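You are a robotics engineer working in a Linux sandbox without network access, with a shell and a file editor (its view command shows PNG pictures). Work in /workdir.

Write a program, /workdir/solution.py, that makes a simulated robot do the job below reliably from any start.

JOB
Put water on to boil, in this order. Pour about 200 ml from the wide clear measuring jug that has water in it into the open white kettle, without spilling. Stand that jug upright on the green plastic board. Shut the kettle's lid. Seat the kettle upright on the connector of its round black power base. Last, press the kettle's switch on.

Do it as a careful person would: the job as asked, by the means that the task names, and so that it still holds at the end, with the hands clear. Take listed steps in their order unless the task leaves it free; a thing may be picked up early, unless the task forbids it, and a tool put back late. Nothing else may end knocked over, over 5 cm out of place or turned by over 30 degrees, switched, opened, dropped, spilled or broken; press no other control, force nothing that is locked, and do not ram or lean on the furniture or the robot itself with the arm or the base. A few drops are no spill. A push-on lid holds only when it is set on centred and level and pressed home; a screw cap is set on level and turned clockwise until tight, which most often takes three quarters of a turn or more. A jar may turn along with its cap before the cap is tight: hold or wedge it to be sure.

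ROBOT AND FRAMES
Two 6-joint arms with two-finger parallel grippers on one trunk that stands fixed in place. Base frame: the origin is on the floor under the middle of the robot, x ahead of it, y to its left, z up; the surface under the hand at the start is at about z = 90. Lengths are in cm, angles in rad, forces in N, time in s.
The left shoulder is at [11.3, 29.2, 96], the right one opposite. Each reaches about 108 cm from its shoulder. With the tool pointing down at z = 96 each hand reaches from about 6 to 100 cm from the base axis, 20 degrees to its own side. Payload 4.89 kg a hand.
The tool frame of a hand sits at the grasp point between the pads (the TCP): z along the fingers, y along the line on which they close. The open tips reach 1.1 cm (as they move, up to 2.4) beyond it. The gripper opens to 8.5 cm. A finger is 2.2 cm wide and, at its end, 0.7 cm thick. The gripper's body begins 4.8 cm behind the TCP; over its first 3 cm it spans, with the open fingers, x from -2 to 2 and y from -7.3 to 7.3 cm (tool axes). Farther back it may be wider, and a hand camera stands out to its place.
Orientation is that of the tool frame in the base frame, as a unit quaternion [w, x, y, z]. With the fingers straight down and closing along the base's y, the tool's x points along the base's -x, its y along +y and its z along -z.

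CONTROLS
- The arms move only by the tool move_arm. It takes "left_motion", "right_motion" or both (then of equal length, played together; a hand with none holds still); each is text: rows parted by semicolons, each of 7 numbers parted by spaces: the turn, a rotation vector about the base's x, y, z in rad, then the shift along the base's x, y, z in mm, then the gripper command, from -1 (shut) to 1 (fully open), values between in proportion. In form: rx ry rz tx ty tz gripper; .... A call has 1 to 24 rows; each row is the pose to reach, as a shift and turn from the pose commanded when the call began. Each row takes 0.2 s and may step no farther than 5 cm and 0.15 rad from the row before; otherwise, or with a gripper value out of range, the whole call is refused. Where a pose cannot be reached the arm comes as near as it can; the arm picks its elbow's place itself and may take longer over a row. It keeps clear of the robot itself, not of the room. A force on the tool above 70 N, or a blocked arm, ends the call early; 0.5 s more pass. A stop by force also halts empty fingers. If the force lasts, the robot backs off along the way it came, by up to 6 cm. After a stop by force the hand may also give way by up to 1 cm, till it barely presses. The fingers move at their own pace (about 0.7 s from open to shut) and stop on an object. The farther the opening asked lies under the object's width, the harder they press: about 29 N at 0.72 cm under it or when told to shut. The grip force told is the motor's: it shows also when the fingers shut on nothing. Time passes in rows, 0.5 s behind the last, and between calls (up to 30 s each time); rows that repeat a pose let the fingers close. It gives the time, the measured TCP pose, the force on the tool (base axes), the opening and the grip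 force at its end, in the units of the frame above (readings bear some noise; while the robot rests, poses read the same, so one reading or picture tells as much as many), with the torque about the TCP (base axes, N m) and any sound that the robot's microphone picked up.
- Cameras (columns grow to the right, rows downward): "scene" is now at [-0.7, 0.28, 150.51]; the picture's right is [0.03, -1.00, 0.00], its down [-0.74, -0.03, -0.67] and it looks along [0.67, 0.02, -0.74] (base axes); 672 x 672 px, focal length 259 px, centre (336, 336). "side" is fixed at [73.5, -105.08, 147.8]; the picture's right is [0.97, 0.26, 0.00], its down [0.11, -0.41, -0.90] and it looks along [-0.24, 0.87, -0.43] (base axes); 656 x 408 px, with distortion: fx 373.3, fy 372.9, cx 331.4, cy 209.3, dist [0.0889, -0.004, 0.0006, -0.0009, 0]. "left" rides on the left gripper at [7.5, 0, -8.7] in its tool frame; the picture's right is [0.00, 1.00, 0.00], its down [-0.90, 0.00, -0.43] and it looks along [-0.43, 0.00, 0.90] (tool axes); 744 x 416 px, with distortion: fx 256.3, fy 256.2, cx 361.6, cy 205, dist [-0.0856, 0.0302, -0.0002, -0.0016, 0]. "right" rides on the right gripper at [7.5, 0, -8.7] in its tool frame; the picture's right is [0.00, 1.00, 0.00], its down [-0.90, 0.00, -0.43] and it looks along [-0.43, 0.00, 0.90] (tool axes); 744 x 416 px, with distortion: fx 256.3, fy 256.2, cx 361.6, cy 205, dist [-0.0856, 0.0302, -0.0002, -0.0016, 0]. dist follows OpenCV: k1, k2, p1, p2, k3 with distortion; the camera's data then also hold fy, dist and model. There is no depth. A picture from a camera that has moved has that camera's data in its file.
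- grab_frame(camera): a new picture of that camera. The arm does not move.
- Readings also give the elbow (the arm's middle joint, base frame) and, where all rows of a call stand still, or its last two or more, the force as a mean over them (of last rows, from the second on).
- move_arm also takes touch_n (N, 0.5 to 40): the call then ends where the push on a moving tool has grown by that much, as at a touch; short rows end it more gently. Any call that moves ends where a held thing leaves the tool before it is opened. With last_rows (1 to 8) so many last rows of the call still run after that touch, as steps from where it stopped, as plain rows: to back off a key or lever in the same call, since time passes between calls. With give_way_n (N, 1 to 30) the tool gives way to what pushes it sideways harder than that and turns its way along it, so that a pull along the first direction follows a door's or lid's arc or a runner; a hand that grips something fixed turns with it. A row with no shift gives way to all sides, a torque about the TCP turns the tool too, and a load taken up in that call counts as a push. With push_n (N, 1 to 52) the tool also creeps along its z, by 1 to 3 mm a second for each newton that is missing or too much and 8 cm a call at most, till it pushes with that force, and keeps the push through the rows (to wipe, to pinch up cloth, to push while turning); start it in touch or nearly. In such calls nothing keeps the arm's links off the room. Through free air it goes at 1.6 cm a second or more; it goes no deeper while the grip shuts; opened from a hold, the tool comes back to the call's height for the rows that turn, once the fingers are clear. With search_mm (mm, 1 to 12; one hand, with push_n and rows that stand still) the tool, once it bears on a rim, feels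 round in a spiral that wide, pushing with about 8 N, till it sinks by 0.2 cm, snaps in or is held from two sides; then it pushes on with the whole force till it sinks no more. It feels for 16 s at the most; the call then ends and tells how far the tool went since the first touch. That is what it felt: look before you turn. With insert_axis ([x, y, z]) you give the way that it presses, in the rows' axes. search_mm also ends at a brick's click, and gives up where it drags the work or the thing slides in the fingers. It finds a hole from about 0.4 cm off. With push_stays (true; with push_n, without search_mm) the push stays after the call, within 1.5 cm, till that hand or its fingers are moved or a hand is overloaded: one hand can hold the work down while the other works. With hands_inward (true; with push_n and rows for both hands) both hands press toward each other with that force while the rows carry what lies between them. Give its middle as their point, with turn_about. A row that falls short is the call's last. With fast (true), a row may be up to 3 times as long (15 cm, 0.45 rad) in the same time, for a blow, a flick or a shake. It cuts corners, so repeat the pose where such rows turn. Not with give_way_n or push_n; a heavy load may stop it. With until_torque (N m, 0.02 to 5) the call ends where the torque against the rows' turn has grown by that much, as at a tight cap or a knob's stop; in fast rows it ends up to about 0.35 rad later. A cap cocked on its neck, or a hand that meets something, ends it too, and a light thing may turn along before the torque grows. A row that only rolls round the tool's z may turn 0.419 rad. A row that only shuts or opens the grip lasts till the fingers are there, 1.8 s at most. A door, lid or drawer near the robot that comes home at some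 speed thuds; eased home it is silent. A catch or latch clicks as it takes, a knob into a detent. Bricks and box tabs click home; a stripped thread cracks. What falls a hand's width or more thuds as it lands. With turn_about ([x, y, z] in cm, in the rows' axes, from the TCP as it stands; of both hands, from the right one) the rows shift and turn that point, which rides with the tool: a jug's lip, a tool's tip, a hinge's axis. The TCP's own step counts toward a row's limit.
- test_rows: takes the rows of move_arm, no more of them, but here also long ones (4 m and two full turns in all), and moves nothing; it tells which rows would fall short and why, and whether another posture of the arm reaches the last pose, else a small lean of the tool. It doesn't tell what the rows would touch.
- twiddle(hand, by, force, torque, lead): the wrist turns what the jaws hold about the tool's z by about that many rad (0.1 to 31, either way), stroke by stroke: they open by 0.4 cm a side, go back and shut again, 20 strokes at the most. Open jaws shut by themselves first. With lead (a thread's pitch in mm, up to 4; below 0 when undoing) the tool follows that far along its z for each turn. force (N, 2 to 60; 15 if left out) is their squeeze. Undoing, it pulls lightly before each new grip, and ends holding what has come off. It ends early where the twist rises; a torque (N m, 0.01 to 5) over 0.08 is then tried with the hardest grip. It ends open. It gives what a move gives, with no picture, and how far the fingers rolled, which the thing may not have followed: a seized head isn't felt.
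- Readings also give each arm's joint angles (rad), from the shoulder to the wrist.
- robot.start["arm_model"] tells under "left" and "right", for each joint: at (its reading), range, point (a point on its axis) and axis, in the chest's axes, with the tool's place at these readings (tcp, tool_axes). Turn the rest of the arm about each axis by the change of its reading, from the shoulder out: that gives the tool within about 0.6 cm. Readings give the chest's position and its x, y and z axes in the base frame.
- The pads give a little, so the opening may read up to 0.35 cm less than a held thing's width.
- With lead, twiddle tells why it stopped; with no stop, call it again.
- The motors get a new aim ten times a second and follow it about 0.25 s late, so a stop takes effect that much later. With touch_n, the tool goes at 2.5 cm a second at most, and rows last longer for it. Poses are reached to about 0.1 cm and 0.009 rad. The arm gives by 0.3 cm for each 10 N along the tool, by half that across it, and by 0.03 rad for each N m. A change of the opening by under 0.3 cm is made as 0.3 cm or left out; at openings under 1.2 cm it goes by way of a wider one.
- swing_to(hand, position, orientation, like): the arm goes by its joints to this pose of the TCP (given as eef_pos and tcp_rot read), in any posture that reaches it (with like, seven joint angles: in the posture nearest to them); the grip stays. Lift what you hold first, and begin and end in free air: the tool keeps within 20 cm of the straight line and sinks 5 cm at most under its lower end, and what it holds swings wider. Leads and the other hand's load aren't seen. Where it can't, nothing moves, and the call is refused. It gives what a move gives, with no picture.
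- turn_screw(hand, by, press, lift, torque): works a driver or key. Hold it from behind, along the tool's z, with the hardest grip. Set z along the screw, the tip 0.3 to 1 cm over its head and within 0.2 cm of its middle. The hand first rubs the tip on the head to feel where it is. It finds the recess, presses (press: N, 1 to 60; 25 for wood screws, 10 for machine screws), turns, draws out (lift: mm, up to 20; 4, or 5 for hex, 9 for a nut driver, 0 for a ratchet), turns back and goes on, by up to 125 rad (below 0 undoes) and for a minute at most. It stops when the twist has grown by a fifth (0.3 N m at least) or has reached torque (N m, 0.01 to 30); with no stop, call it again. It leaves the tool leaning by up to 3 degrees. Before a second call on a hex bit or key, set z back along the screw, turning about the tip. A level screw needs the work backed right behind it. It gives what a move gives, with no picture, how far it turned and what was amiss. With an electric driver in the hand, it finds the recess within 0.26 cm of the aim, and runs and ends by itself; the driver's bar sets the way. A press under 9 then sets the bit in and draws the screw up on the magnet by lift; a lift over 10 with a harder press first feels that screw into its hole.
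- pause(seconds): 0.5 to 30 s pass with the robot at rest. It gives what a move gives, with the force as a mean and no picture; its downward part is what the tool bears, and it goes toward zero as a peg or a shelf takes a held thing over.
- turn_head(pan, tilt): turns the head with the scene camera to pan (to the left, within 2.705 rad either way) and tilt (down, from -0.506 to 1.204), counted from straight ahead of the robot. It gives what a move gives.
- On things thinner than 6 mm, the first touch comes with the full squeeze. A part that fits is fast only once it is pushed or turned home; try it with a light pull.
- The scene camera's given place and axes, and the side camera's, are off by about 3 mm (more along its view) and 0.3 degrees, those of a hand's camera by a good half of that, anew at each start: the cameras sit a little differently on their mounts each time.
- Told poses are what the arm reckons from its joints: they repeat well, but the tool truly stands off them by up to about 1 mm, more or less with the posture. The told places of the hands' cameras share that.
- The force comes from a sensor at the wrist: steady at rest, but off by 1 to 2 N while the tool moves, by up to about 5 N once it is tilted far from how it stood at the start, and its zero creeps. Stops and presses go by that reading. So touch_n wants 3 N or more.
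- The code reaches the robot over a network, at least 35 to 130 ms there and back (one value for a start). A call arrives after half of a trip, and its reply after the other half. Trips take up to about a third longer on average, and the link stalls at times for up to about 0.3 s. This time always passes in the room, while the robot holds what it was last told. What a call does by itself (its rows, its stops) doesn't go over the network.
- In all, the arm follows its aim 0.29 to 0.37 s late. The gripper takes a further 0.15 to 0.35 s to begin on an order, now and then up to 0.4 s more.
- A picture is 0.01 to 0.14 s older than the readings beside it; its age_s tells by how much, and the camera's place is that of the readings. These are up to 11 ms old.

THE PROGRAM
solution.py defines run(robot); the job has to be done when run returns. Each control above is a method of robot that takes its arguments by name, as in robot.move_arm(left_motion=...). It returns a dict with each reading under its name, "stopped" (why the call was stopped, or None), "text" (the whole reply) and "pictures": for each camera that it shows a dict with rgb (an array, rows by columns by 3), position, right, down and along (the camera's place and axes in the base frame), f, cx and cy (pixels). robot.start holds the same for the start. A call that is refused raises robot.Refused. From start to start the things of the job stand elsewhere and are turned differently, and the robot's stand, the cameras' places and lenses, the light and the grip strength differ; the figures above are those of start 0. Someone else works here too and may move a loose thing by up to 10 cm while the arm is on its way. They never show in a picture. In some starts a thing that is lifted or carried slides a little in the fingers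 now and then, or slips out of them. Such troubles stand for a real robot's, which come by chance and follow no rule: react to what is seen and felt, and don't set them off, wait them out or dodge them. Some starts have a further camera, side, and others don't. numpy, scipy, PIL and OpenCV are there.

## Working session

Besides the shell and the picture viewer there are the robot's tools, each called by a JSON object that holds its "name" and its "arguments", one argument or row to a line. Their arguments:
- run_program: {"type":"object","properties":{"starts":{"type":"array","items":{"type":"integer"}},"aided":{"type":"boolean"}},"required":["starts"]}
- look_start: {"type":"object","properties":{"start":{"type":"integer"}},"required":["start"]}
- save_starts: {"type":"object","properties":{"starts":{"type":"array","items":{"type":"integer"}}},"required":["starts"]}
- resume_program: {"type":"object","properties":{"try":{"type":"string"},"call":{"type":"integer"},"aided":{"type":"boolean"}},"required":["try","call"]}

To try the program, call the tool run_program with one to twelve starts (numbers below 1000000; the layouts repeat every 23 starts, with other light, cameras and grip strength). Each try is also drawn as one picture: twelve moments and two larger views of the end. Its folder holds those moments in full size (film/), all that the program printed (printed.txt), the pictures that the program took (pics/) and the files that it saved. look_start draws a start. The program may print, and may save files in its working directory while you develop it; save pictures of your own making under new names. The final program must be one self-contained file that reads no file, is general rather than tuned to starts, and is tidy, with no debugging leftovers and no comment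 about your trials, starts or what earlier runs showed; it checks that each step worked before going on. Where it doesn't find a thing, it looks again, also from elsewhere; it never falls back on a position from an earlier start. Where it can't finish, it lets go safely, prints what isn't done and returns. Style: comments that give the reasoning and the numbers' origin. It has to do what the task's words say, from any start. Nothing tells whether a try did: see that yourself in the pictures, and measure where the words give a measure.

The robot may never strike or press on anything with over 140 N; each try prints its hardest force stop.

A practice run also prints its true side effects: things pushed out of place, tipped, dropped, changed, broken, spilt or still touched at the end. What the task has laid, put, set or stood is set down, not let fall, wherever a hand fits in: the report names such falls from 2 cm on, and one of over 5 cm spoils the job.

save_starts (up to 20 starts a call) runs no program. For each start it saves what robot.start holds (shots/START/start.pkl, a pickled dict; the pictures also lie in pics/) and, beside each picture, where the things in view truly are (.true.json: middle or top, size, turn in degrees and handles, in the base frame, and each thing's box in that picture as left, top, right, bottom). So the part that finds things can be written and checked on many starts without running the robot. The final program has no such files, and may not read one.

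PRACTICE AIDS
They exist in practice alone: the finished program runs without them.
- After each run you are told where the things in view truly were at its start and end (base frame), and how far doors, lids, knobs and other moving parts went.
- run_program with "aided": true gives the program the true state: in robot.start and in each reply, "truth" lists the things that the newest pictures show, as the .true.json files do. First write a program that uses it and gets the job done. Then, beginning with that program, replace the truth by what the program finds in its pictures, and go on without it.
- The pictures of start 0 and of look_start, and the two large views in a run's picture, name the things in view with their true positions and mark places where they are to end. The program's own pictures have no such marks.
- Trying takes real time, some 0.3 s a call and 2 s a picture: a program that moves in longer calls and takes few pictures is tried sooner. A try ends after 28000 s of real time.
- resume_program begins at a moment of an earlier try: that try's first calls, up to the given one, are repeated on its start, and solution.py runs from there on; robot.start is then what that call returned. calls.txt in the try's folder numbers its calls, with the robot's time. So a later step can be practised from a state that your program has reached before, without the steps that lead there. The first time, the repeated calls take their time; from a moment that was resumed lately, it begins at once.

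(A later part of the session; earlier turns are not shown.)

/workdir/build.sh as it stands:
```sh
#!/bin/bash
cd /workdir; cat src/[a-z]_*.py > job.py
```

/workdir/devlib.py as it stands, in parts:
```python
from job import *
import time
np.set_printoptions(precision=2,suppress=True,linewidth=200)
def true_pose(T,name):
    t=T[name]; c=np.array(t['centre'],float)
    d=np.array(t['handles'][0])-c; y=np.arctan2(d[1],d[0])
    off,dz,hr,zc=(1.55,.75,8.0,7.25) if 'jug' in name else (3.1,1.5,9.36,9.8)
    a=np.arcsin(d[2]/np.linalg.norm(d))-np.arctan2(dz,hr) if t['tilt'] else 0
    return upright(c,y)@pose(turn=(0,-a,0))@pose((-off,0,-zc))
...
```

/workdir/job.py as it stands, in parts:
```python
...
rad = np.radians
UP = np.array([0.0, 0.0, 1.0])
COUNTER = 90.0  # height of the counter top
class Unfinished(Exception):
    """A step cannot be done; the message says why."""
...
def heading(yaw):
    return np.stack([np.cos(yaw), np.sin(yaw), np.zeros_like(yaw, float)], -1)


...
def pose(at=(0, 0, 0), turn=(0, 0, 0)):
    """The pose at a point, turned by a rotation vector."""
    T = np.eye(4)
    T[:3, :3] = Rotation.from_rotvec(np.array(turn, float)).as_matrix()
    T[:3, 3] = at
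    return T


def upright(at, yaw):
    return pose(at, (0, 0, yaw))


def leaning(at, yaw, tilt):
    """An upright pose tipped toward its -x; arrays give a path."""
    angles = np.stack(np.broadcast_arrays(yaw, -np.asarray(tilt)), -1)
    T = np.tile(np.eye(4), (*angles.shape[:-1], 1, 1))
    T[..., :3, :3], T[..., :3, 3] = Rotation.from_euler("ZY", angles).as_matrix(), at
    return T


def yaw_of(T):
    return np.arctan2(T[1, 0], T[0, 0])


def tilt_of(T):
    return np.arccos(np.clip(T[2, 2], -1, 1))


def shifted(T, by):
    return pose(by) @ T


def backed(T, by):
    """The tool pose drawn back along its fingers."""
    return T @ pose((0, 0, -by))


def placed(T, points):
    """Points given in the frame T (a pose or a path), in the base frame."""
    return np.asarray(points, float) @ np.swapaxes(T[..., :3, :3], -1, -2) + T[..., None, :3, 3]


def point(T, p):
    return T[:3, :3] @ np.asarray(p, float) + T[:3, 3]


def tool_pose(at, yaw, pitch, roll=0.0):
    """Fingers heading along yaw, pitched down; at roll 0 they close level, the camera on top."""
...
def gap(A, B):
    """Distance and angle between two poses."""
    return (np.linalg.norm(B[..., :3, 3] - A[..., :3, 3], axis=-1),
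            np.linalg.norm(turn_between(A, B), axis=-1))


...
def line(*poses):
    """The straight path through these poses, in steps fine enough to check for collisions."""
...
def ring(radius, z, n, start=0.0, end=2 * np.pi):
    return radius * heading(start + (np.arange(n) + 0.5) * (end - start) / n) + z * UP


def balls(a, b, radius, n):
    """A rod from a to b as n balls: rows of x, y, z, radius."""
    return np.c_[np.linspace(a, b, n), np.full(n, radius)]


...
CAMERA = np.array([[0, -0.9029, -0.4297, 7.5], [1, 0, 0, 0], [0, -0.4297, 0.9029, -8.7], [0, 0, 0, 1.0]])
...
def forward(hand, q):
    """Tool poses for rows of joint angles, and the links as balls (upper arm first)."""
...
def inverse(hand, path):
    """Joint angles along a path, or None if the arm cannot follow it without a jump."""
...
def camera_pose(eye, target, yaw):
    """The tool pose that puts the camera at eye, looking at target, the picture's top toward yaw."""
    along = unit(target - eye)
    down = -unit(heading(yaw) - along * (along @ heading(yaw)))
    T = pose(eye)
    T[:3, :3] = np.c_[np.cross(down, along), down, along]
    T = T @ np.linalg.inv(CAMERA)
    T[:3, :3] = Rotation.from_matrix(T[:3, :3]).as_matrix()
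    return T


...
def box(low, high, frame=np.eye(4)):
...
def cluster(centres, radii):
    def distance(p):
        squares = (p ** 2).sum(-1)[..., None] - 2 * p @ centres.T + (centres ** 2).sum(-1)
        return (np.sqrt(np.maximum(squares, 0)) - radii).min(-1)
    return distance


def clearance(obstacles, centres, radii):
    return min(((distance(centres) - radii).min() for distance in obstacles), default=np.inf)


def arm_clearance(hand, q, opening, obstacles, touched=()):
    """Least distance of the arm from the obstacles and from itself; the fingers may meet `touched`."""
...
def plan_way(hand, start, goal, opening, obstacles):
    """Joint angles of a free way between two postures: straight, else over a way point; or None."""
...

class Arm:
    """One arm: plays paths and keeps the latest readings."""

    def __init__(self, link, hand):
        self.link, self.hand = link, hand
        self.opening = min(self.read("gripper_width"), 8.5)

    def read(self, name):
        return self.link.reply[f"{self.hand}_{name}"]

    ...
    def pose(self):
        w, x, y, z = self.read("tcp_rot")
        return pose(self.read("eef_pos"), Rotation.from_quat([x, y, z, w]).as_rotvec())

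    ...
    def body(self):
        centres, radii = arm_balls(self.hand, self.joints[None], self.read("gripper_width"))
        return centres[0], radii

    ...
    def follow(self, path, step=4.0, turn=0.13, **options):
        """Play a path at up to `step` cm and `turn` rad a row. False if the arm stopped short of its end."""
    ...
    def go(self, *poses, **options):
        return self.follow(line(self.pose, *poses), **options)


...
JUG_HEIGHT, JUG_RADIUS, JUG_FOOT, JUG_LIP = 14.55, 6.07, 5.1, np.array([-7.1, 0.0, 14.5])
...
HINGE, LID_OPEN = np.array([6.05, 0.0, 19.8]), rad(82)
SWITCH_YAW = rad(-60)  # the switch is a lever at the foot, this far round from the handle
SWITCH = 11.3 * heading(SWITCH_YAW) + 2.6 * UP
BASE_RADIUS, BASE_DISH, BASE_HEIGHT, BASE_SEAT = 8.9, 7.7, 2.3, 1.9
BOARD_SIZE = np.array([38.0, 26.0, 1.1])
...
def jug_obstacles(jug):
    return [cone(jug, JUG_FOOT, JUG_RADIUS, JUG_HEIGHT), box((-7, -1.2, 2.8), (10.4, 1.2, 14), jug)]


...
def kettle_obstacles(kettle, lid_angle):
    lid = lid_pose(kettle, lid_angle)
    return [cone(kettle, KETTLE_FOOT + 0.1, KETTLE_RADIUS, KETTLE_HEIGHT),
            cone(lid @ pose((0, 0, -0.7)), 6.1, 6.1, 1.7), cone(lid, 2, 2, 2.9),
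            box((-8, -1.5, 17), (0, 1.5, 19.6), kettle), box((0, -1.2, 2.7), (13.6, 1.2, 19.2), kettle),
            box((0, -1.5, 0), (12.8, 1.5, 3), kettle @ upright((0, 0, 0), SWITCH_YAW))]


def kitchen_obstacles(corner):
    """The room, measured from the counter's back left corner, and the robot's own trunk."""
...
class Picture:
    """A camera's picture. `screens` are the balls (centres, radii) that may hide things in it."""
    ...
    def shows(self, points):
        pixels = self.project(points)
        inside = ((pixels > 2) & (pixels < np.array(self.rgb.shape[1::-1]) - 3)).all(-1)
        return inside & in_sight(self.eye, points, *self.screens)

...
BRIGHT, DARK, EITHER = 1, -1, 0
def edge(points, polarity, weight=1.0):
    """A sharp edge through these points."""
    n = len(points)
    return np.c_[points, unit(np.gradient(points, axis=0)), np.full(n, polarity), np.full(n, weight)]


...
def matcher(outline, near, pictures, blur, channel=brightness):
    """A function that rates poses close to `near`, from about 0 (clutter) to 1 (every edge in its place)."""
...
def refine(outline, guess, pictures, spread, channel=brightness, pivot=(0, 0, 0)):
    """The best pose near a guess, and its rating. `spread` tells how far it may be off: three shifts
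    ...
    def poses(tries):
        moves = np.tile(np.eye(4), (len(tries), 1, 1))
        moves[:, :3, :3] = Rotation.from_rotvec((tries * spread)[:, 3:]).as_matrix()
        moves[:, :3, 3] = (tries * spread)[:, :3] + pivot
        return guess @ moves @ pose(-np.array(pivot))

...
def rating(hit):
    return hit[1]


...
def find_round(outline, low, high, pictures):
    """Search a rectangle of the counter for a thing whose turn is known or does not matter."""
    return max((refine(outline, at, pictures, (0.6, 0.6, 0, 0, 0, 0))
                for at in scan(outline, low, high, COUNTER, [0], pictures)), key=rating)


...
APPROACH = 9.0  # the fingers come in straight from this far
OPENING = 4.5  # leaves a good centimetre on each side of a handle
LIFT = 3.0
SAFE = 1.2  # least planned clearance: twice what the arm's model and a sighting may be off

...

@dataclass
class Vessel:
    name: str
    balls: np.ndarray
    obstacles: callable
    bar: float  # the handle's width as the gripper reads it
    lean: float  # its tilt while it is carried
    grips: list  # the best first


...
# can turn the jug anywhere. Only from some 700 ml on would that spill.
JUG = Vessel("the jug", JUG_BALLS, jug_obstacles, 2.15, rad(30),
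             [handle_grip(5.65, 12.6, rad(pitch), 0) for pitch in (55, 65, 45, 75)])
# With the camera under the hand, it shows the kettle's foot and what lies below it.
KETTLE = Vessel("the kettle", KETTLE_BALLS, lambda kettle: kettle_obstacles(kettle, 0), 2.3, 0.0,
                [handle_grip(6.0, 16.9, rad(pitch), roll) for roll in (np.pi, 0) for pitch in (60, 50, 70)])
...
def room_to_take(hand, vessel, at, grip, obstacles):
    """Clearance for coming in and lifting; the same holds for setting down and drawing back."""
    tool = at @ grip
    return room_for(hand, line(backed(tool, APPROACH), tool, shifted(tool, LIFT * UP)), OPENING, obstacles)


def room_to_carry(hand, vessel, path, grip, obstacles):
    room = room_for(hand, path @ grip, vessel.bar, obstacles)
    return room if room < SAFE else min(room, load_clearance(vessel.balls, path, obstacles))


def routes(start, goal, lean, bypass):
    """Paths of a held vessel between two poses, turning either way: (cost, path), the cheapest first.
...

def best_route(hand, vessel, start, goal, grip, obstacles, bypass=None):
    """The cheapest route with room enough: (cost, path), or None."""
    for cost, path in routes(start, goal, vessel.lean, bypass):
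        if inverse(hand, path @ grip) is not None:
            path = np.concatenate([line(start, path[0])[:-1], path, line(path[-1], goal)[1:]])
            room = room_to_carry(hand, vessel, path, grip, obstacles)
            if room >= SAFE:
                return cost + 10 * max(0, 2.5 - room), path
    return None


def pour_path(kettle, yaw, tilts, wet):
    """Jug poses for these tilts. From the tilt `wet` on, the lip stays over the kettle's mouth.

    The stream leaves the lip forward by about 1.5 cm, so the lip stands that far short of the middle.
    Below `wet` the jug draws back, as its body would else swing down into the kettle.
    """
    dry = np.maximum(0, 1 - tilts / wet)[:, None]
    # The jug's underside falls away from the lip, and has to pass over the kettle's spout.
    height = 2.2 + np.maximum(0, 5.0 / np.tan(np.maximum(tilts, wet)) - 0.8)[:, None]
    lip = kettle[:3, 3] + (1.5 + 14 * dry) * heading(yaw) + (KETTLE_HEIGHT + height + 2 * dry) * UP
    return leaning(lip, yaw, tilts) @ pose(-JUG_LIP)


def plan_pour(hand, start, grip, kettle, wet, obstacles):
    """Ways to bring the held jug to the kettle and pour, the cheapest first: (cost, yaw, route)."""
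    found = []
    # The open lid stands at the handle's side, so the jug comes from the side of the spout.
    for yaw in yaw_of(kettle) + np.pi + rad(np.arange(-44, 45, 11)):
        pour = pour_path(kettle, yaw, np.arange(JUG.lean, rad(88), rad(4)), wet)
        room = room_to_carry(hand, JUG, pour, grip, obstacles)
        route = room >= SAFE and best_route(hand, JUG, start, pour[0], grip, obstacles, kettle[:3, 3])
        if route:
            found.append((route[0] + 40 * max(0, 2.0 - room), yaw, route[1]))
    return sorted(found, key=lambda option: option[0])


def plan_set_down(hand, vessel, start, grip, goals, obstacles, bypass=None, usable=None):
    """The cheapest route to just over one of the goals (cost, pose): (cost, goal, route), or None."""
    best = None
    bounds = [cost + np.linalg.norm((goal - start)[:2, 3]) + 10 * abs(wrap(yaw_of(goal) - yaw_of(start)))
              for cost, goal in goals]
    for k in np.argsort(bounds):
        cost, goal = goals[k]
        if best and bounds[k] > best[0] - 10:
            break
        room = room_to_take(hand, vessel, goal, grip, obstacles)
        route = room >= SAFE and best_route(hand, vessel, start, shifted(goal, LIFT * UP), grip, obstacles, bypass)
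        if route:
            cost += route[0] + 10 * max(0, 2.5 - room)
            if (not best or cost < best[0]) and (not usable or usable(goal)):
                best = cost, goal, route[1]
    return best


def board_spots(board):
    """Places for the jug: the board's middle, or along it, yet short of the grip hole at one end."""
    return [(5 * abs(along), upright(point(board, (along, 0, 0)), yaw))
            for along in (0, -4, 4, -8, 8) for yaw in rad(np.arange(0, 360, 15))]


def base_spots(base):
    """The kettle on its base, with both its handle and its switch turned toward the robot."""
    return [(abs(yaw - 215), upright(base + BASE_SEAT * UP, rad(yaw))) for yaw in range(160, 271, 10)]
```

```bash
cd /workdir && cat > src/f_water.py <<'E'
# ---------------------------------------------------------------- the water
# The wrist's force sensor drifts by as much as 200 ml weigh, so the water is measured by sight. The inside
# of the jug is a cone on a flat floor; the water fills it up to a level plane.
JUG_FLOOR, JUG_BORE, JUG_TAPER = 0.5, 4.85, 0.062  # the floor's height, the radius at z = 0 and its growth


def volume_below(up, level):
    """The millilitres in the jug below the plane `up` . p = level, summed over thin slices."""
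    z, thickness = np.linspace(JUG_FLOOR, JUG_HEIGHT, 200, endpoint=False, retstep=True)
    z += thickness / 2
    radius = JUG_BORE + JUG_TAPER * z
    chord = np.clip((up[2] * z - level) / (np.hypot(up[0], up[1]) * radius + 1e-9), -1, 1)
    return (radius ** 2 * (np.arccos(chord) - chord * np.sqrt(1 - chord ** 2))).sum() * thickness


def retained(tilt):
    """What stays in the jug at a tilt: all that lies below its lip."""
    up = leaning((0, 0, 0), 0, tilt)[2, :3]
    return volume_below(up, up @ JUG_LIP)


def tilt_for(volume):
    tilts = rad(np.arange(90, 0, -1))
    return np.interp(volume, [retained(tilt) for tilt in tilts], tilts)


def shore_outline(eye, up, level):
    """Where the water meets the wall, as far as it is seen through the jug's mouth."""
    spoke = ring(1, 0, 90)
    slope = spoke @ up
    z = (level - JUG_BORE * slope) / (up[2] + JUG_TAPER * slope)
    rows = edge((JUG_BORE + JUG_TAPER * z)[:, None] * spoke + z[:, None] * UP, EITHER)
    crossing = rows[:, :3] + (eye - rows[:, :3]) * ((JUG_HEIGHT - z) / (eye[2] - z))[:, None]
    return rows[(z > JUG_FLOOR + 0.8) & (np.hypot(crossing[:, 0], crossing[:, 1]) < JUG_RADIUS - 0.6)]


def shore_ratings(jug, picture, volumes):
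    """How well the picture of the tipped jug shows a shore line for each of these volumes."""
    up = jug[2, :3]
    levels = np.linspace(-5, 12, 100)
    levels = np.interp(volumes, [volume_below(up, level) for level in levels], levels)
    return np.array([matcher(partial(shore_outline, up=up, level=level), jug, [picture], 1.0)(jug[None])[0]
                     for level in levels])


E
python3 - <<'E'
p='src/e_plans.py'; s=open(p).read()
s=s.replace("SAFE = 1.2  # least planned clearance: twice what the arm's model and a sighting may be off","SAFE = 0.7  # the least clearance: what the arm's model and a sighting may be off together")
a=s.index('def best_route'); b=s.index('def pour_path')
s=s[:a]+'''def tightness(room):
    """What little clearance costs, in centimetres of detour."""
    return 10 * max(0, 2.5 - room) + 100 * max(0, 1.3 - room)


def best_route(hand, vessel, start, goal, grip, obstacles, bypass=None):
    """The cheapest route with room enough: (cost, path), or None."""
    best = None
    for cost, path in routes(start, goal, vessel.lean, bypass):
        if best and cost > best[0] - 15:
            break
        if inverse(hand, path @ grip) is not None:
            path = np.concatenate([line(start, path[0])[:-1], path, line(path[-1], goal)[1:]])
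            room = room_to_carry(hand, vessel, path, grip, obstacles)
            if room >= SAFE and (not best or cost + tightness(room) < best[0]):
                best = cost + tightness(room), path
    return best


'''+s[b:]
s=s.replace("route[0] + 40 * max(0, 2.0 - room)","route[0] + tightness(room)").replace("cost += route[0] + 10 * max(0, 2.5 - room)","cost += route[0] + tightness(room)").replace("bounds[k] > best[0] - 10","bounds[k] > best[0] - 30")
s=s.replace("    obstacles: callable\n","    outline: callable\n").replace("JUG_BALLS, jug_obstacles, 2.15","JUG_BALLS, jug_outline, 2.15").replace("KETTLE_BALLS, lambda kettle: kettle_obstacles(kettle, 0), 2.3","KETTLE_BALLS, kettle_outline, 2.3")
s=s.replace("@dataclass\n","@dataclass(eq=False)\n").replace("rad(88), rad(4)","rad(85), rad(4)")
s=s.replace("def base_spots(base):","def base_spots(base):").replace("upright(base + BASE_SEAT * UP, rad(yaw))","upright(point(base, BASE_SEAT * UP), rad(yaw))")
s+='''def counter_spots(corner, near):
    """Places in the counter's free front strip, for setting a vessel down on the way."""
    return [(abs(aside), upright((corner[0] - 64, near[1, 3] + aside, COUNTER), yaw))
            for aside in (0, -7, 7, -14, 14, -28, 28) for yaw in rad(np.arange(0, 360, 30))]


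def fingertip_paths(tips, facing, pitches):
    """Tool paths that lead the tips of the shut fingers along these points, in various orientations."""
    for pitch, turn, roll in itertools.product(pitches, (0, 30, -30, 60, -60), (180, 0, 90, -90)):
        yield line(*(backed(tool_pose(tip, facing + rad(turn), rad(pitch), rad(roll)), 2.4) for tip in tips))


def views(hand, target, distance, elevations):
    """Joint angles from which the hand's camera looks at a point, with the tool poses."""
    for elevation, azimuth, roll in itertools.product(rad(elevations), rad(np.arange(0, 360, 30)), (0, np.pi)):
        eye = target + distance * (np.cos(elevation) * heading(azimuth) + np.sin(elevation) * UP)
        tool = camera_pose(eye, target, azimuth + roll)
        q = inverse(hand, tool)
        if q is not None:
            yield q[0], tool, eye


'''
open(p,'w').write(s)
p='src/b_arm.py'; s=open(p).read()
s=s.replace('''    """The tool pose that puts the camera at eye, looking at target, the picture's top toward yaw."""''','''    """The tool pose that puts the camera at eye, the picture's top toward yaw. The target is to show
    a little above the picture's middle, since the fingers are in its lower half."""''').replace("T = T @ np.linalg.inv(CAMERA)","T = T @ pose(turn=(-0.15, 0, 0)) @ np.linalg.inv(CAMERA)")
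s=s.replace('''class Arm:''','''class Link:
    """The calls to the robot, with the latest readings and what was heard."""

    def __init__(self, robot):
        self.robot, self.reply, self.clicks = robot, dict(robot.start), 0

    def call(self, name, **arguments):
        try:
            reply = getattr(self.robot, name)(**arguments)
        except self.robot.Refused as refusal:
            raise Unfinished(f"the robot refused {name}: {refusal}") from refusal
        self.reply.update(reply)
        self.clicks += any(text.startswith("heard") and "click" in text for text in reply["text"].splitlines())
        return reply


class Arm:''')
open(p,'w').write(s)
E
cat > src/g_job.py <<'E'
# ---------------------------------------------------------------- the job
WANTED = 200.0  # millilitres
SURE = 0.17  # things that are there rate above 0.2, the best of the clutter about 0.12
# Where a hand waits, as joint angles: high, and out of the way of the other arm and the head's camera.
PARKED = {"left": np.array([-0.55, -0.45, 1.35, 0.9, np.pi / 2, 0]),
          "right": np.array([-1.0, 0.0, 1.15, 1.15, np.pi / 2, 0])}


class Upset(Unfinished):
    """Something moved or slipped; the step can begin again from a new look."""


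class Job:
    def __init__(self, robot):
        self.link = Link(robot)
        self.left, self.right = Arm(self.link, "left"), Arm(self.link, "right")
        self.at = {}  # the poses of the two vessels, as last seen
        self.corner = self.board = self.base = None
        self.lid_angle = LID_OPEN
        self.holder = self.held = self.grip = None  # the arm, its vessel and the tool's pose in that
        self.filled = self.water = None  # millilitres in the jug, at first and now

    # ------------------------------------------------------------ moving
    def other(self, arm):
        return self.right if arm is self.left else self.left

    def obstacles(self, arm, but=None):
        found = kitchen_obstacles(self.corner) + [cluster(*self.other(arm).body())]
        if JUG in self.at and but is not JUG:
            found += jug_obstacles(self.at[JUG])
        if KETTLE in self.at and but is not KETTLE:
            found += kettle_obstacles(self.at[KETTLE], self.lid_angle)
        if self.held and arm is not self.holder:
            found.append(cluster(*self.load()))
        return found

    def load(self):
        return placed(self.at[self.held], self.held.balls[:, :3]), self.held.balls[:, 3]

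    def travel(self, arm, goal):
        """Move an empty hand to these joint angles, round everything known."""
        way = plan_way(arm.hand, arm.joints, goal, arm.opening, self.obstacles(arm))
        if way is None or not arm.follow(forward(arm.hand, way)[0]):
            raise Upset(f"the {arm.hand} arm has no free way")

    def park(self, arm):
        if np.abs(arm.joints - PARKED[arm.hand]).max() > 0.05:
            self.travel(arm, PARKED[arm.hand])

    # ------------------------------------------------------------ seeing
    def picture(self, data):
        screens = [self.left.body(), self.right.body()]
        return Picture(data, tuple(np.concatenate(part) for part in zip(*screens)))

    def look(self, camera):
        return self.picture(self.link.call("grab_frame", camera=camera)["pictures"][camera])

    def look_from(self, arm, target, distance, elevations, unlike=()):
        """Take a picture of a point from the nearest free place, well away from the earlier pictures."""
        obstacles = self.obstacles(arm)
        region = target + ring(5, 0, 6)
        options = sorted(views(arm.hand, target, distance, elevations),
                         key=lambda view: np.abs(view[0] - arm.joints) @ (1, 1, 1, 0.7, 0.5, 0.3))
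        for q, tool, eye in options:
            sight = np.linspace(eye, region, 12)[:8]
            if (all(np.linalg.norm(eye - picture.eye) > distance / 2 for picture in unlike)
                    and clearance(obstacles, sight, 0) > 0
                    and arm_clearance(arm.hand, q[None], arm.opening, obstacles) > 3):
                self.travel(arm, q)
                return [self.look(arm.hand)]
        return []

    def outline(self, vessel):
        return partial(kettle_outline, lid_angle=self.lid_angle) if vessel is KETTLE else jug_outline

    def search(self, name, find, pictures, places, arms):
        """Find a thing in the pictures; failing that, look at these places from elsewhere."""
        hit = find(pictures)
        for place, arm in itertools.product(places, arms):
            if rating(hit) >= SURE:
                break
            more = self.look_from(arm, place, 38, (80, 65, 50), pictures)
            if more:
                pictures = pictures + more
                hit = find(more + [self.look("scene")])
        if rating(hit) < SURE:
            raise Unfinished(f"{name} cannot be found")
        return hit[0]

    def free_arms(self):
        return [arm for arm in (self.left, self.right) if arm is not self.holder]

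    def survey(self):
        first = [self.picture(self.link.reply["pictures"][camera]) for camera in ("scene", "left", "right")]
        # The robot stands within a hand's breadth of the same place before the counter.
        corner = find_round(kitchen_outline, (98, 72), (122, 96), first[:1])
        for pan in (0.3, 0.0, 0.6):
            if rating(corner) < SURE:
                self.link.call("turn_head", pan=pan, tilt=0.65)
                corner = find_round(kitchen_outline, (94, 68), (126, 100), [self.look("scene")])
        if rating(corner) < SURE:
            raise Unfinished("the counter cannot be made out")
        self.corner = corner[0][:3, 3]
        low, high = self.corner[:2] - (76, 140), self.corner[:2] - (48, 10)
        places = [self.corner - (62, aside, -10) for aside in (75, 45, 105)]
        for vessel in (KETTLE, JUG):
            find = partial(find_vessel, self.outline(vessel), low, high, COUNTER)
            self.at[vessel] = self.search(vessel.name, find, first, places, self.free_arms())
        self.board = self.search("the board", partial(find_board, low, high), first, places[::-1], [self.right])

    def sight(self, vessel, pictures):
        """Find a standing vessel anew, as far round its last place as someone may have moved it.

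        Tells whether it has stayed.
        """
        was = self.at[vessel]
        find = partial(find_vessel, self.outline(vessel), was[:2, 3] - 12, was[:2, 3] + 12, was[2, 3])
        places = [point(was, 14 * UP)] * 3
        self.at[vessel] = self.search(vessel.name, find, pictures, places, self.free_arms())
        distance, angle = gap(was, self.at[vessel])
        return distance < 1.5 and angle < rad(12)

    def sight_from_above(self, vessel, arm):
        close = self.look_from(arm, point(self.at[vessel], 14 * UP), 32, (75, 60))
        self.sight(vessel, close + [self.look("scene")])

    def check_hold(self):
        """Make sure of the held vessel, and measure how it now sits in the fingers. Gives the picture."""
        arm, vessel = self.holder, self.held
        picture = self.look(arm.hand)
        # Between the pads it can shift and pivot in the plane of its handle, and hardly otherwise.
        spread = np.array([0.3, 0.15, 0.3, 0.015, 0.04, 0.015])
        at, rated = max((refine(vessel.outline, arm.pose @ np.linalg.inv(self.grip), [picture], spread * wide,
                                pivot=self.grip[:3, 3]) for wide in (1, 3)), key=rating)
        if abs(arm.read("gripper_width") - vessel.bar) > 0.7:
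            raise Upset(f"{vessel.name} slipped out of the fingers")
        self.at[vessel], self.grip = at, np.linalg.inv(at) @ arm.pose
        return picture

    # ------------------------------------------------------------ handling
    def take(self, arm, vessel, grip):
        arm.grip(OPENING)
        self.travel(arm, inverse(arm.hand, backed(self.at[vessel] @ grip, APPROACH))[0])
        if not self.sight(vessel, [self.look(arm.hand)]):
            raise Upset(f"{vessel.name} has been moved")
        tool = self.at[vessel] @ grip
        arrived = arm.go(backed(tool, APPROACH)) and arm.go(tool, step=0.5, touch_n=6)
        seen, rated = refine(vessel.outline, self.at[vessel], [self.look(arm.hand)], (0.3, 0.3, 0, 0, 0, 0.03))
        if gap(arm.pose, seen @ grip)[0] > 0.8 or abs(arm.grip(0) - vessel.bar) > 0.4:
            self.let_go(arm)
            raise Upset(f"the fingers missed the handle of {vessel.name}")
        self.holder, self.held, self.grip = arm, vessel, np.linalg.inv(seen) @ arm.pose
        self.at[vessel] = seen
        self.carry(line(seen, shifted(seen, LIFT * UP)), step=0.7)
        self.check_hold()

    def carry(self, path, step=2.0, turn=0.08):
        """Lead the held vessel along a path; gently, so that water stays calm and the grip holds."""
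        arm, vessel = self.holder, self.held
        arrived = arm.follow(np.concatenate([arm.pose[None], path[1:] @ self.grip]), step, turn)
        self.at[vessel] = arm.pose @ np.linalg.inv(self.grip)
        if abs(arm.read("gripper_width") - vessel.bar) > 0.7:
            raise Upset(f"{vessel.name} slipped out of the fingers")
        if not arrived:
            raise Upset(f"the arm stopped short with {vessel.name}")

    def lower(self, goal):
        """Lower the held vessel onto a place until it bears there. Gives its height over that place."""
        arm, vessel = self.holder, self.held
        self.carry(line(self.at[vessel], shifted(goal, 2 * UP), shifted(goal, 1 * UP)), step=0.7)
        if arm.go(shifted(goal, -1.2 * UP) @ self.grip, step=0.12, touch_n=5):
            raise Upset(f"nothing bears {vessel.name}")
        self.at[vessel] = arm.pose @ np.linalg.inv(self.grip)
        return self.at[vessel][2, 3] - goal[2, 3]

    def let_go(self, arm):
        arm.grip(OPENING)
        self.holder = self.held = self.grip = None
        arm.go(backed(arm.pose, APPROACH), step=1.5)

    def set_down(self, goal, route):
        vessel, arm = self.held, self.holder
        self.carry(route)
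        self.check_hold()
        self.lower(goal)
        self.let_go(arm)
        self.at[vessel] = goal

    def spots_on_counter(self, vessel):
        board = box(-BOARD_SIZE / 2, BOARD_SIZE / 2, self.board)
        return [spot for spot in counter_spots(self.corner, self.at[vessel]) if board(point(spot[1], -UP + UP)) > 8]

    def plan_move(self, arm, vessel, start, goals, grips=None, usable=None):
        """How to take a standing vessel to one of the goals: (grip, goal, route), or None."""
        obstacles = self.obstacles(arm, vessel)
        for grip in grips or vessel.grips:
            plan = (room_to_take(arm.hand, vessel, start, grip, obstacles) >= SAFE and plan_set_down(
                arm.hand, vessel, shifted(start, LIFT * UP), grip, goals, obstacles, usable=usable))
            if plan:
                return grip, *plan[1:]
        return None

    def plan_held(self, goals, usable=None):
        vessel = self.held
        bypass = self.at[KETTLE][:3, 3] if vessel is JUG else None
        return plan_set_down(self.holder.hand, vessel, self.at[vessel], self.grip, goals,
                             self.obstacles(self.holder, vessel), bypass, usable)

    def rearrange(self, vessel, usable):
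        """Stand a vessel on the counter in a better way, when the left arm cannot work with it as it is."""
        for arm in (self.left, self.right):
            self.park(self.other(arm))
            plan = self.plan_move(arm, vessel, self.at[vessel], self.spots_on_counter(vessel), usable=usable)
            if plan:
                self.take(arm, vessel, plan[0])
                plan = self.plan_held([(0, plan[1])])
                if not plan:
                    raise Upset(f"there is no way to turn {vessel.name}")
                self.set_down(*plan[1:])
                self.park(self.right)
                return self.sight_from_above(vessel, self.left)
        raise Unfinished(f"{vessel.name} is out of reach")

    # ------------------------------------------------------------ pouring
    def grip_for_pouring(self, jug):
        obstacles = self.obstacles(self.left, JUG)
        for grip in JUG.grips:
            if (room_to_take("left", JUG, jug, grip, obstacles) >= SAFE
                    and plan_pour("left", shifted(jug, LIFT * UP), grip, self.at[KETTLE], rad(50), obstacles)):
                return grip
        return None

    def measure_water(self):
        picture = self.check_hold()
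        volumes = np.arange(20, 600, 2.0)
        ratings = shore_ratings(self.at[JUG], picture, volumes)
        return volumes[ratings.argmax()]

    def pour(self):
        self.park(self.right)
        self.sight_from_above(JUG, self.left)
        if self.grip_for_pouring(self.at[JUG]) is None:
            self.rearrange(JUG, lambda jug: self.grip_for_pouring(jug) is not None)
        self.take(self.left, JUG, self.grip_for_pouring(self.at[JUG]))
        jug = self.at[JUG]
        self.carry(line(jug, leaning(jug[:3, 3] + 2.5 * UP, yaw_of(jug), JUG.lean)), turn=0.05)
        self.link.call("pause", seconds=2)
        self.water = self.measure_water()
        if self.filled is None:
            self.filled = self.water
        wet, end = tilt_for(self.water) - rad(8), tilt_for(self.filled - WANTED)
        _, yaw, route = plan_pour("left", self.at[JUG], self.grip, self.at[KETTLE], wet, self.obstacles(self.left, JUG))[0]
        self.carry(route)

        def tilt(to, turn):
            now = tilt_of(self.at[JUG])
            self.carry(pour_path(self.at[KETTLE], yaw, np.linspace(now, to, 30), wet), turn=turn)

        kettle = self.at[KETTLE]
        self.sight(KETTLE, [self.look("scene")])
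        self.at[KETTLE] = kettle
        self.water = self.measure_water()
        tilt(wet, 0.04)
        self.sight(KETTLE, [self.look("scene")])
        self.at[KETTLE] = kettle
        self.measure_water()
        tilt(end - rad(3), 0.006)
        self.check_hold()
        tilt(end, 0.006)
        self.link.call("pause", seconds=5)
        self.check_hold()
        tilt(wet, 0.04)
        self.measure_water()
        tilt(JUG.lean, 0.06)
        self.link.call("pause", seconds=1)
        self.water = self.measure_water()
        print(f"Poured {self.filled - self.water:.0f} of {self.filled:.0f} ml.")

    def stand_jug_on_board(self):
        plan = self.plan_held(board_spots(self.board))
        if not plan:
            plan = self.plan_held(self.spots_on_counter(JUG), lambda jug: self.plan_move(self.right, JUG, jug, board_spots(self.board)))
            self.set_down(*plan[1:])
            self.park(self.left)
            self.sight_from_above(JUG, self.right)
            self.take(self.right, JUG, self.plan_move(self.right, JUG, self.at[JUG], board_spots(self.board))[0])
            plan = self.plan_held(board_spots(self.board))
        arm = self.holder
        self.set_down(*plan[1:])
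        self.sight(JUG, [self.look(arm.hand)])
        self.park(self.right)

    def poke(self, paths, obstacles, touched):
        """Bring the left hand's shut fingers to the start of the roomiest path, and give that path."""
        arm = self.left
        arm.grip(0)
        options = []
        for path in paths:
            q = inverse("left", path)
            room = -99 if q is None else arm_clearance("left", q, 0, obstacles, touched)
            if room >= SAFE:
                options.append((len(options) + tightness(room) + 5 * np.abs(q[0] - arm.joints).max(), q[0], path))
        if not options:
            raise Unfinished("the fingers cannot get there")
        _, start, path = min(options, key=lambda option: option[0])
        self.travel(arm, start)
        return path

    def shut_lid(self):
        arm = self.left
        self.sight_from_above(KETTLE, arm)
        kettle = self.at[KETTLE]
        tips = [point(kettle @ pose(HINGE, (0, angle, 0)), (-10.3, 0, 0)) for angle in rad([112, 90, 75, 60])]
        sweep = [o for angle in rad([82, 60]) for o in kettle_obstacles(kettle, angle)]
        path = self.poke(fingertip_paths([tips[0] + 5 * UP, *tips], yaw_of(kettle) + np.pi, (80, 60)), self.obstacles(arm, KETTLE), sweep)
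        self.look(arm.hand)
        clicks = self.link.clicks
        arm.follow(path, step=0.5, touch_n=6)
        self.link.call("pause", seconds=1)
        arm.go(shifted(arm.pose, 4 * UP))
        self.look(arm.hand)
        if self.link.clicks == clicks:
            raise Upset("the lid did not catch")
        self.lid_angle = 0.0

    def find_base(self, arm):
        low, high = self.corner[:2] - (26, 100), self.corner[:2] - (6, 45)
        places = [self.corner - (14, aside, -2) for aside in (72, 80, 64)]
        pictures = self.look_from(arm, places[0], 38, (60, 50))
        self.base = self.search("the power base", partial(find_round, base_outline, low, high), pictures, places, self.free_arms())

    def seat_kettle(self):
        arm = self.left
        self.find_base(self.right)
        self.park(self.right)
        self.sight_from_above(KETTLE, arm)

        def plan_seat(kettle):
            return self.plan_move(arm, KETTLE, kettle, base_spots(self.base), KETTLE.grips[:3])

        if not plan_seat(self.at[KETTLE]):
            self.rearrange(KETTLE, plan_seat)
        self.take(arm, KETTLE, plan_seat(self.at[KETTLE])[0])
        _, goal, route = self.plan_held(base_spots(self.base))
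        self.carry(route)
        picture = self.check_hold()
        self.lower(goal)
        self.look(arm.hand)
        self.let_go(arm)
        self.at[KETTLE] = goal
        self.sight(KETTLE, [self.look(arm.hand)])

    def press_switch(self):
        arm = self.left
        kettle = self.at[KETTLE]
        tip = point(kettle, SWITCH)
        out = heading(yaw_of(kettle) + SWITCH_YAW)
        path = self.poke(fingertip_paths([tip + 7 * UP + 3 * out, tip + 1.2 * UP], yaw_of(kettle) + SWITCH_YAW + np.pi, (70, 60, 80)),
                         self.obstacles(arm, KETTLE), kettle_obstacles(kettle, 0))
        self.look(arm.hand)
        clicks = self.link.clicks
        arm.follow(path, step=0.5, touch_n=5)
        self.look(arm.hand)
        arm.go(shifted(path[-1], -2.8 * UP), step=0.1, touch_n=9)
        self.look(arm.hand)
        arm.go(path[-1], path[0], step=1)
        self.look(arm.hand)
        self.park(arm)


def run(robot):
    job = Job(robot)
    for step in (job.survey, job.pour, job.stand_jug_on_board, job.shut_lid, job.seat_kettle, job.press_switch):
        step()
E
./build.sh
cat > devjob.py <<'E'
"""Development wrapper: logs calls, sightings against the truth, and saves what each picture truly shows."""
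from devlib import *
import job as J, json, re, traceback
class DLink(Link):
    def __init__(s,robot):
        super().__init__(robot); s.T={}; s.note(robot.start); s.n=0; s.log=[]
    def note(s,r):
        for t in r.get('truth') or []: s.T[t['name']]=t
    def call(s,name,**kw):
        r=super().call(name,**kw); s.note(r); s.n+=1
        h=[l for l in r['text'].splitlines() if l.startswith('heard')]
        if r['stopped'] or h:
            hand='right' if 'right_motion' in kw else 'left'
            print(f'   [{s.n}] t={s.reply["time"]}',r['stopped'],h,s.reply[hand+'_eef_pos'],s.reply[hand+'_contact_force'])
        return r
NAMES={JUG:'measuring jug',KETTLE:'kettle'}
def perr(A,P):
    D=np.linalg.inv(P)@A; return f'{D[:3,3]} {np.degrees(Rotation.from_matrix(D[:3,:3]).as_rotvec())}'
class DJob(Job):
    def __init__(s,robot):
        super().__init__(robot); s.link=DLink(robot); s.left.link=s.right.link=s.link; s.meta=[]
    def say(s,*a): print(f'[{s.link.n}] t={s.link.reply["time"]}',*a,flush=True)
    def terr(s,v):
        if NAMES[v] not in s.link.T: return f'{s.at[v][:3,3]} yaw {np.degrees(yaw_of(s.at[v])):.0f} tilt {np.degrees(tilt_of(s.at[v])):.1f}'
        P=true_pose(s.link.T,NAMES[v]); return f'err {perr(s.at[v],P)} true {P[:3,3]} tilt {np.degrees(tilt_of(P)):.1f}/{s.link.T[NAMES[v]]["tilt"]}'
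    def look(s,c):
        p=super().look(c); r=s.link.reply
        s.meta.append(dict(n=s.link.n,camera=c,by=[f.name for f in traceback.extract_stack()[-5:-1]],T=dict(s.link.T),held=s.held and s.held.name,holder=s.holder and s.holder.hand,lid=s.lid_angle,
            at={v.name:a.tolist() for v,a in s.at.items()},grip=None if s.grip is None else s.grip.tolist(),base=None if s.base is None else s.base.tolist(),
            r={k:r[k] for k in r if k.endswith(('joint angles','gripper_width','eef_pos','tcp_rot','contact_force')) or k=='time'}))
        json.dump(s.meta,open('meta.json','w')); return p
    def search(s,name,find,pictures,*a):
        def f(p): h=find(p); s.say('  search',name,len(p),h[0][:3,3],round(np.degrees(yaw_of(h[0]))),'rated',round(h[1],2)); return h
        return super().search(name,f,pictures,*a)
    def sight(s,v,p):
        r=super().sight(v,p); s.say('sight',v.name,r,s.terr(v)); return r
    def check_hold(s):
        r=super().check_hold(); s.say('hold',s.held.name,s.terr(s.held),'grip',s.grip[:3,3],round(np.degrees(np.arcsin(-s.grip[2,2])),1),s.holder.read('gripper_width'),s.holder.read('grasp_force')); return r
    def measure_water(s):
        v=super().measure_water(); s.say('water',v); return v
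    def lower(s,goal):
        h=super().lower(goal); s.say('lowered',round(h,2),s.terr(s.held),s.holder.read('contact_force')); return h
    def take(s,arm,v,g):
        s.say('take',arm.hand,v.name,round(np.degrees(np.arcsin(-g[2,2]))),'cam',np.sign(g[2,0])); super().take(arm,v,g)
def run(robot):
    j=DJob(robot)
    try:
        for step in (j.survey,j.pour,j.stand_jug_on_board,j.shut_lid,j.seat_kettle,j.press_switch):
            j.say('=====',step.__name__); step()
    except Exception: traceback.print_exc(file=sys.stdout)
    for n,t in j.link.T.items(): print(n,{k:v for k,v in t.items() if k not in('name','box')})
E
sed -i 's/^import time/import time,sys/' devlib.py
cat > solution.py <<'E'
import sys; sys.path.insert(0,'/workdir')
from devjob import run
E
grep -n "heard" runs/005_start6/*.txt | head -5; head -20 runs/005_start6/calls.txt | cut -c1-200
```

```text
runs/005_start6/printed.txt:2:60 -0.0 [-0.5, 0.2, -0.1] ['heard: click']
1 2.5 s move_arm
2 4.0 s move_arm
3 5.0 s move_arm
4 7.0 s move_arm
5 7.1 s grab_frame
6 9.1 s move_arm
7 9.2 s grab_frame
8 11.3 s move_arm
9 11.3 s grab_frame
10 13.4 s move_arm
11 13.4 s grab_frame
12 15.5 s move_arm
13 15.6 s grab_frame
14 17.8 s move_arm
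15 17.9 s grab_frame
16 19.3 s move_arm
17 20.1 s move_arm
18 22.0 s swing_to
19 23.6 s move_arm
20 27.1 s move_arm
```

```bash
cd /workdir; ls; wc -l src/*.py devjob.py devlib.py; cat build.sh solution.py
```

```text
__pycache__
build.sh
dev.py
devjob.py
devlib.py
job.py
pics
runs
shots
solution.py
src
start0
tools
viz
  124 src/a_geometry.py
  243 src/b_arm.py
   54 src/c_things.py
  252 src/d_vision.py
  182 src/e_plans.py
   45 src/f_water.py
  374 src/g_job.py
   51 devjob.py
   31 devlib.py
 1356 total
#!/bin/bash
cd /workdir; cat src/[a-z]_*.py > job.py
import sys; sys.path.insert(0,'/workdir')
from devjob import run
```

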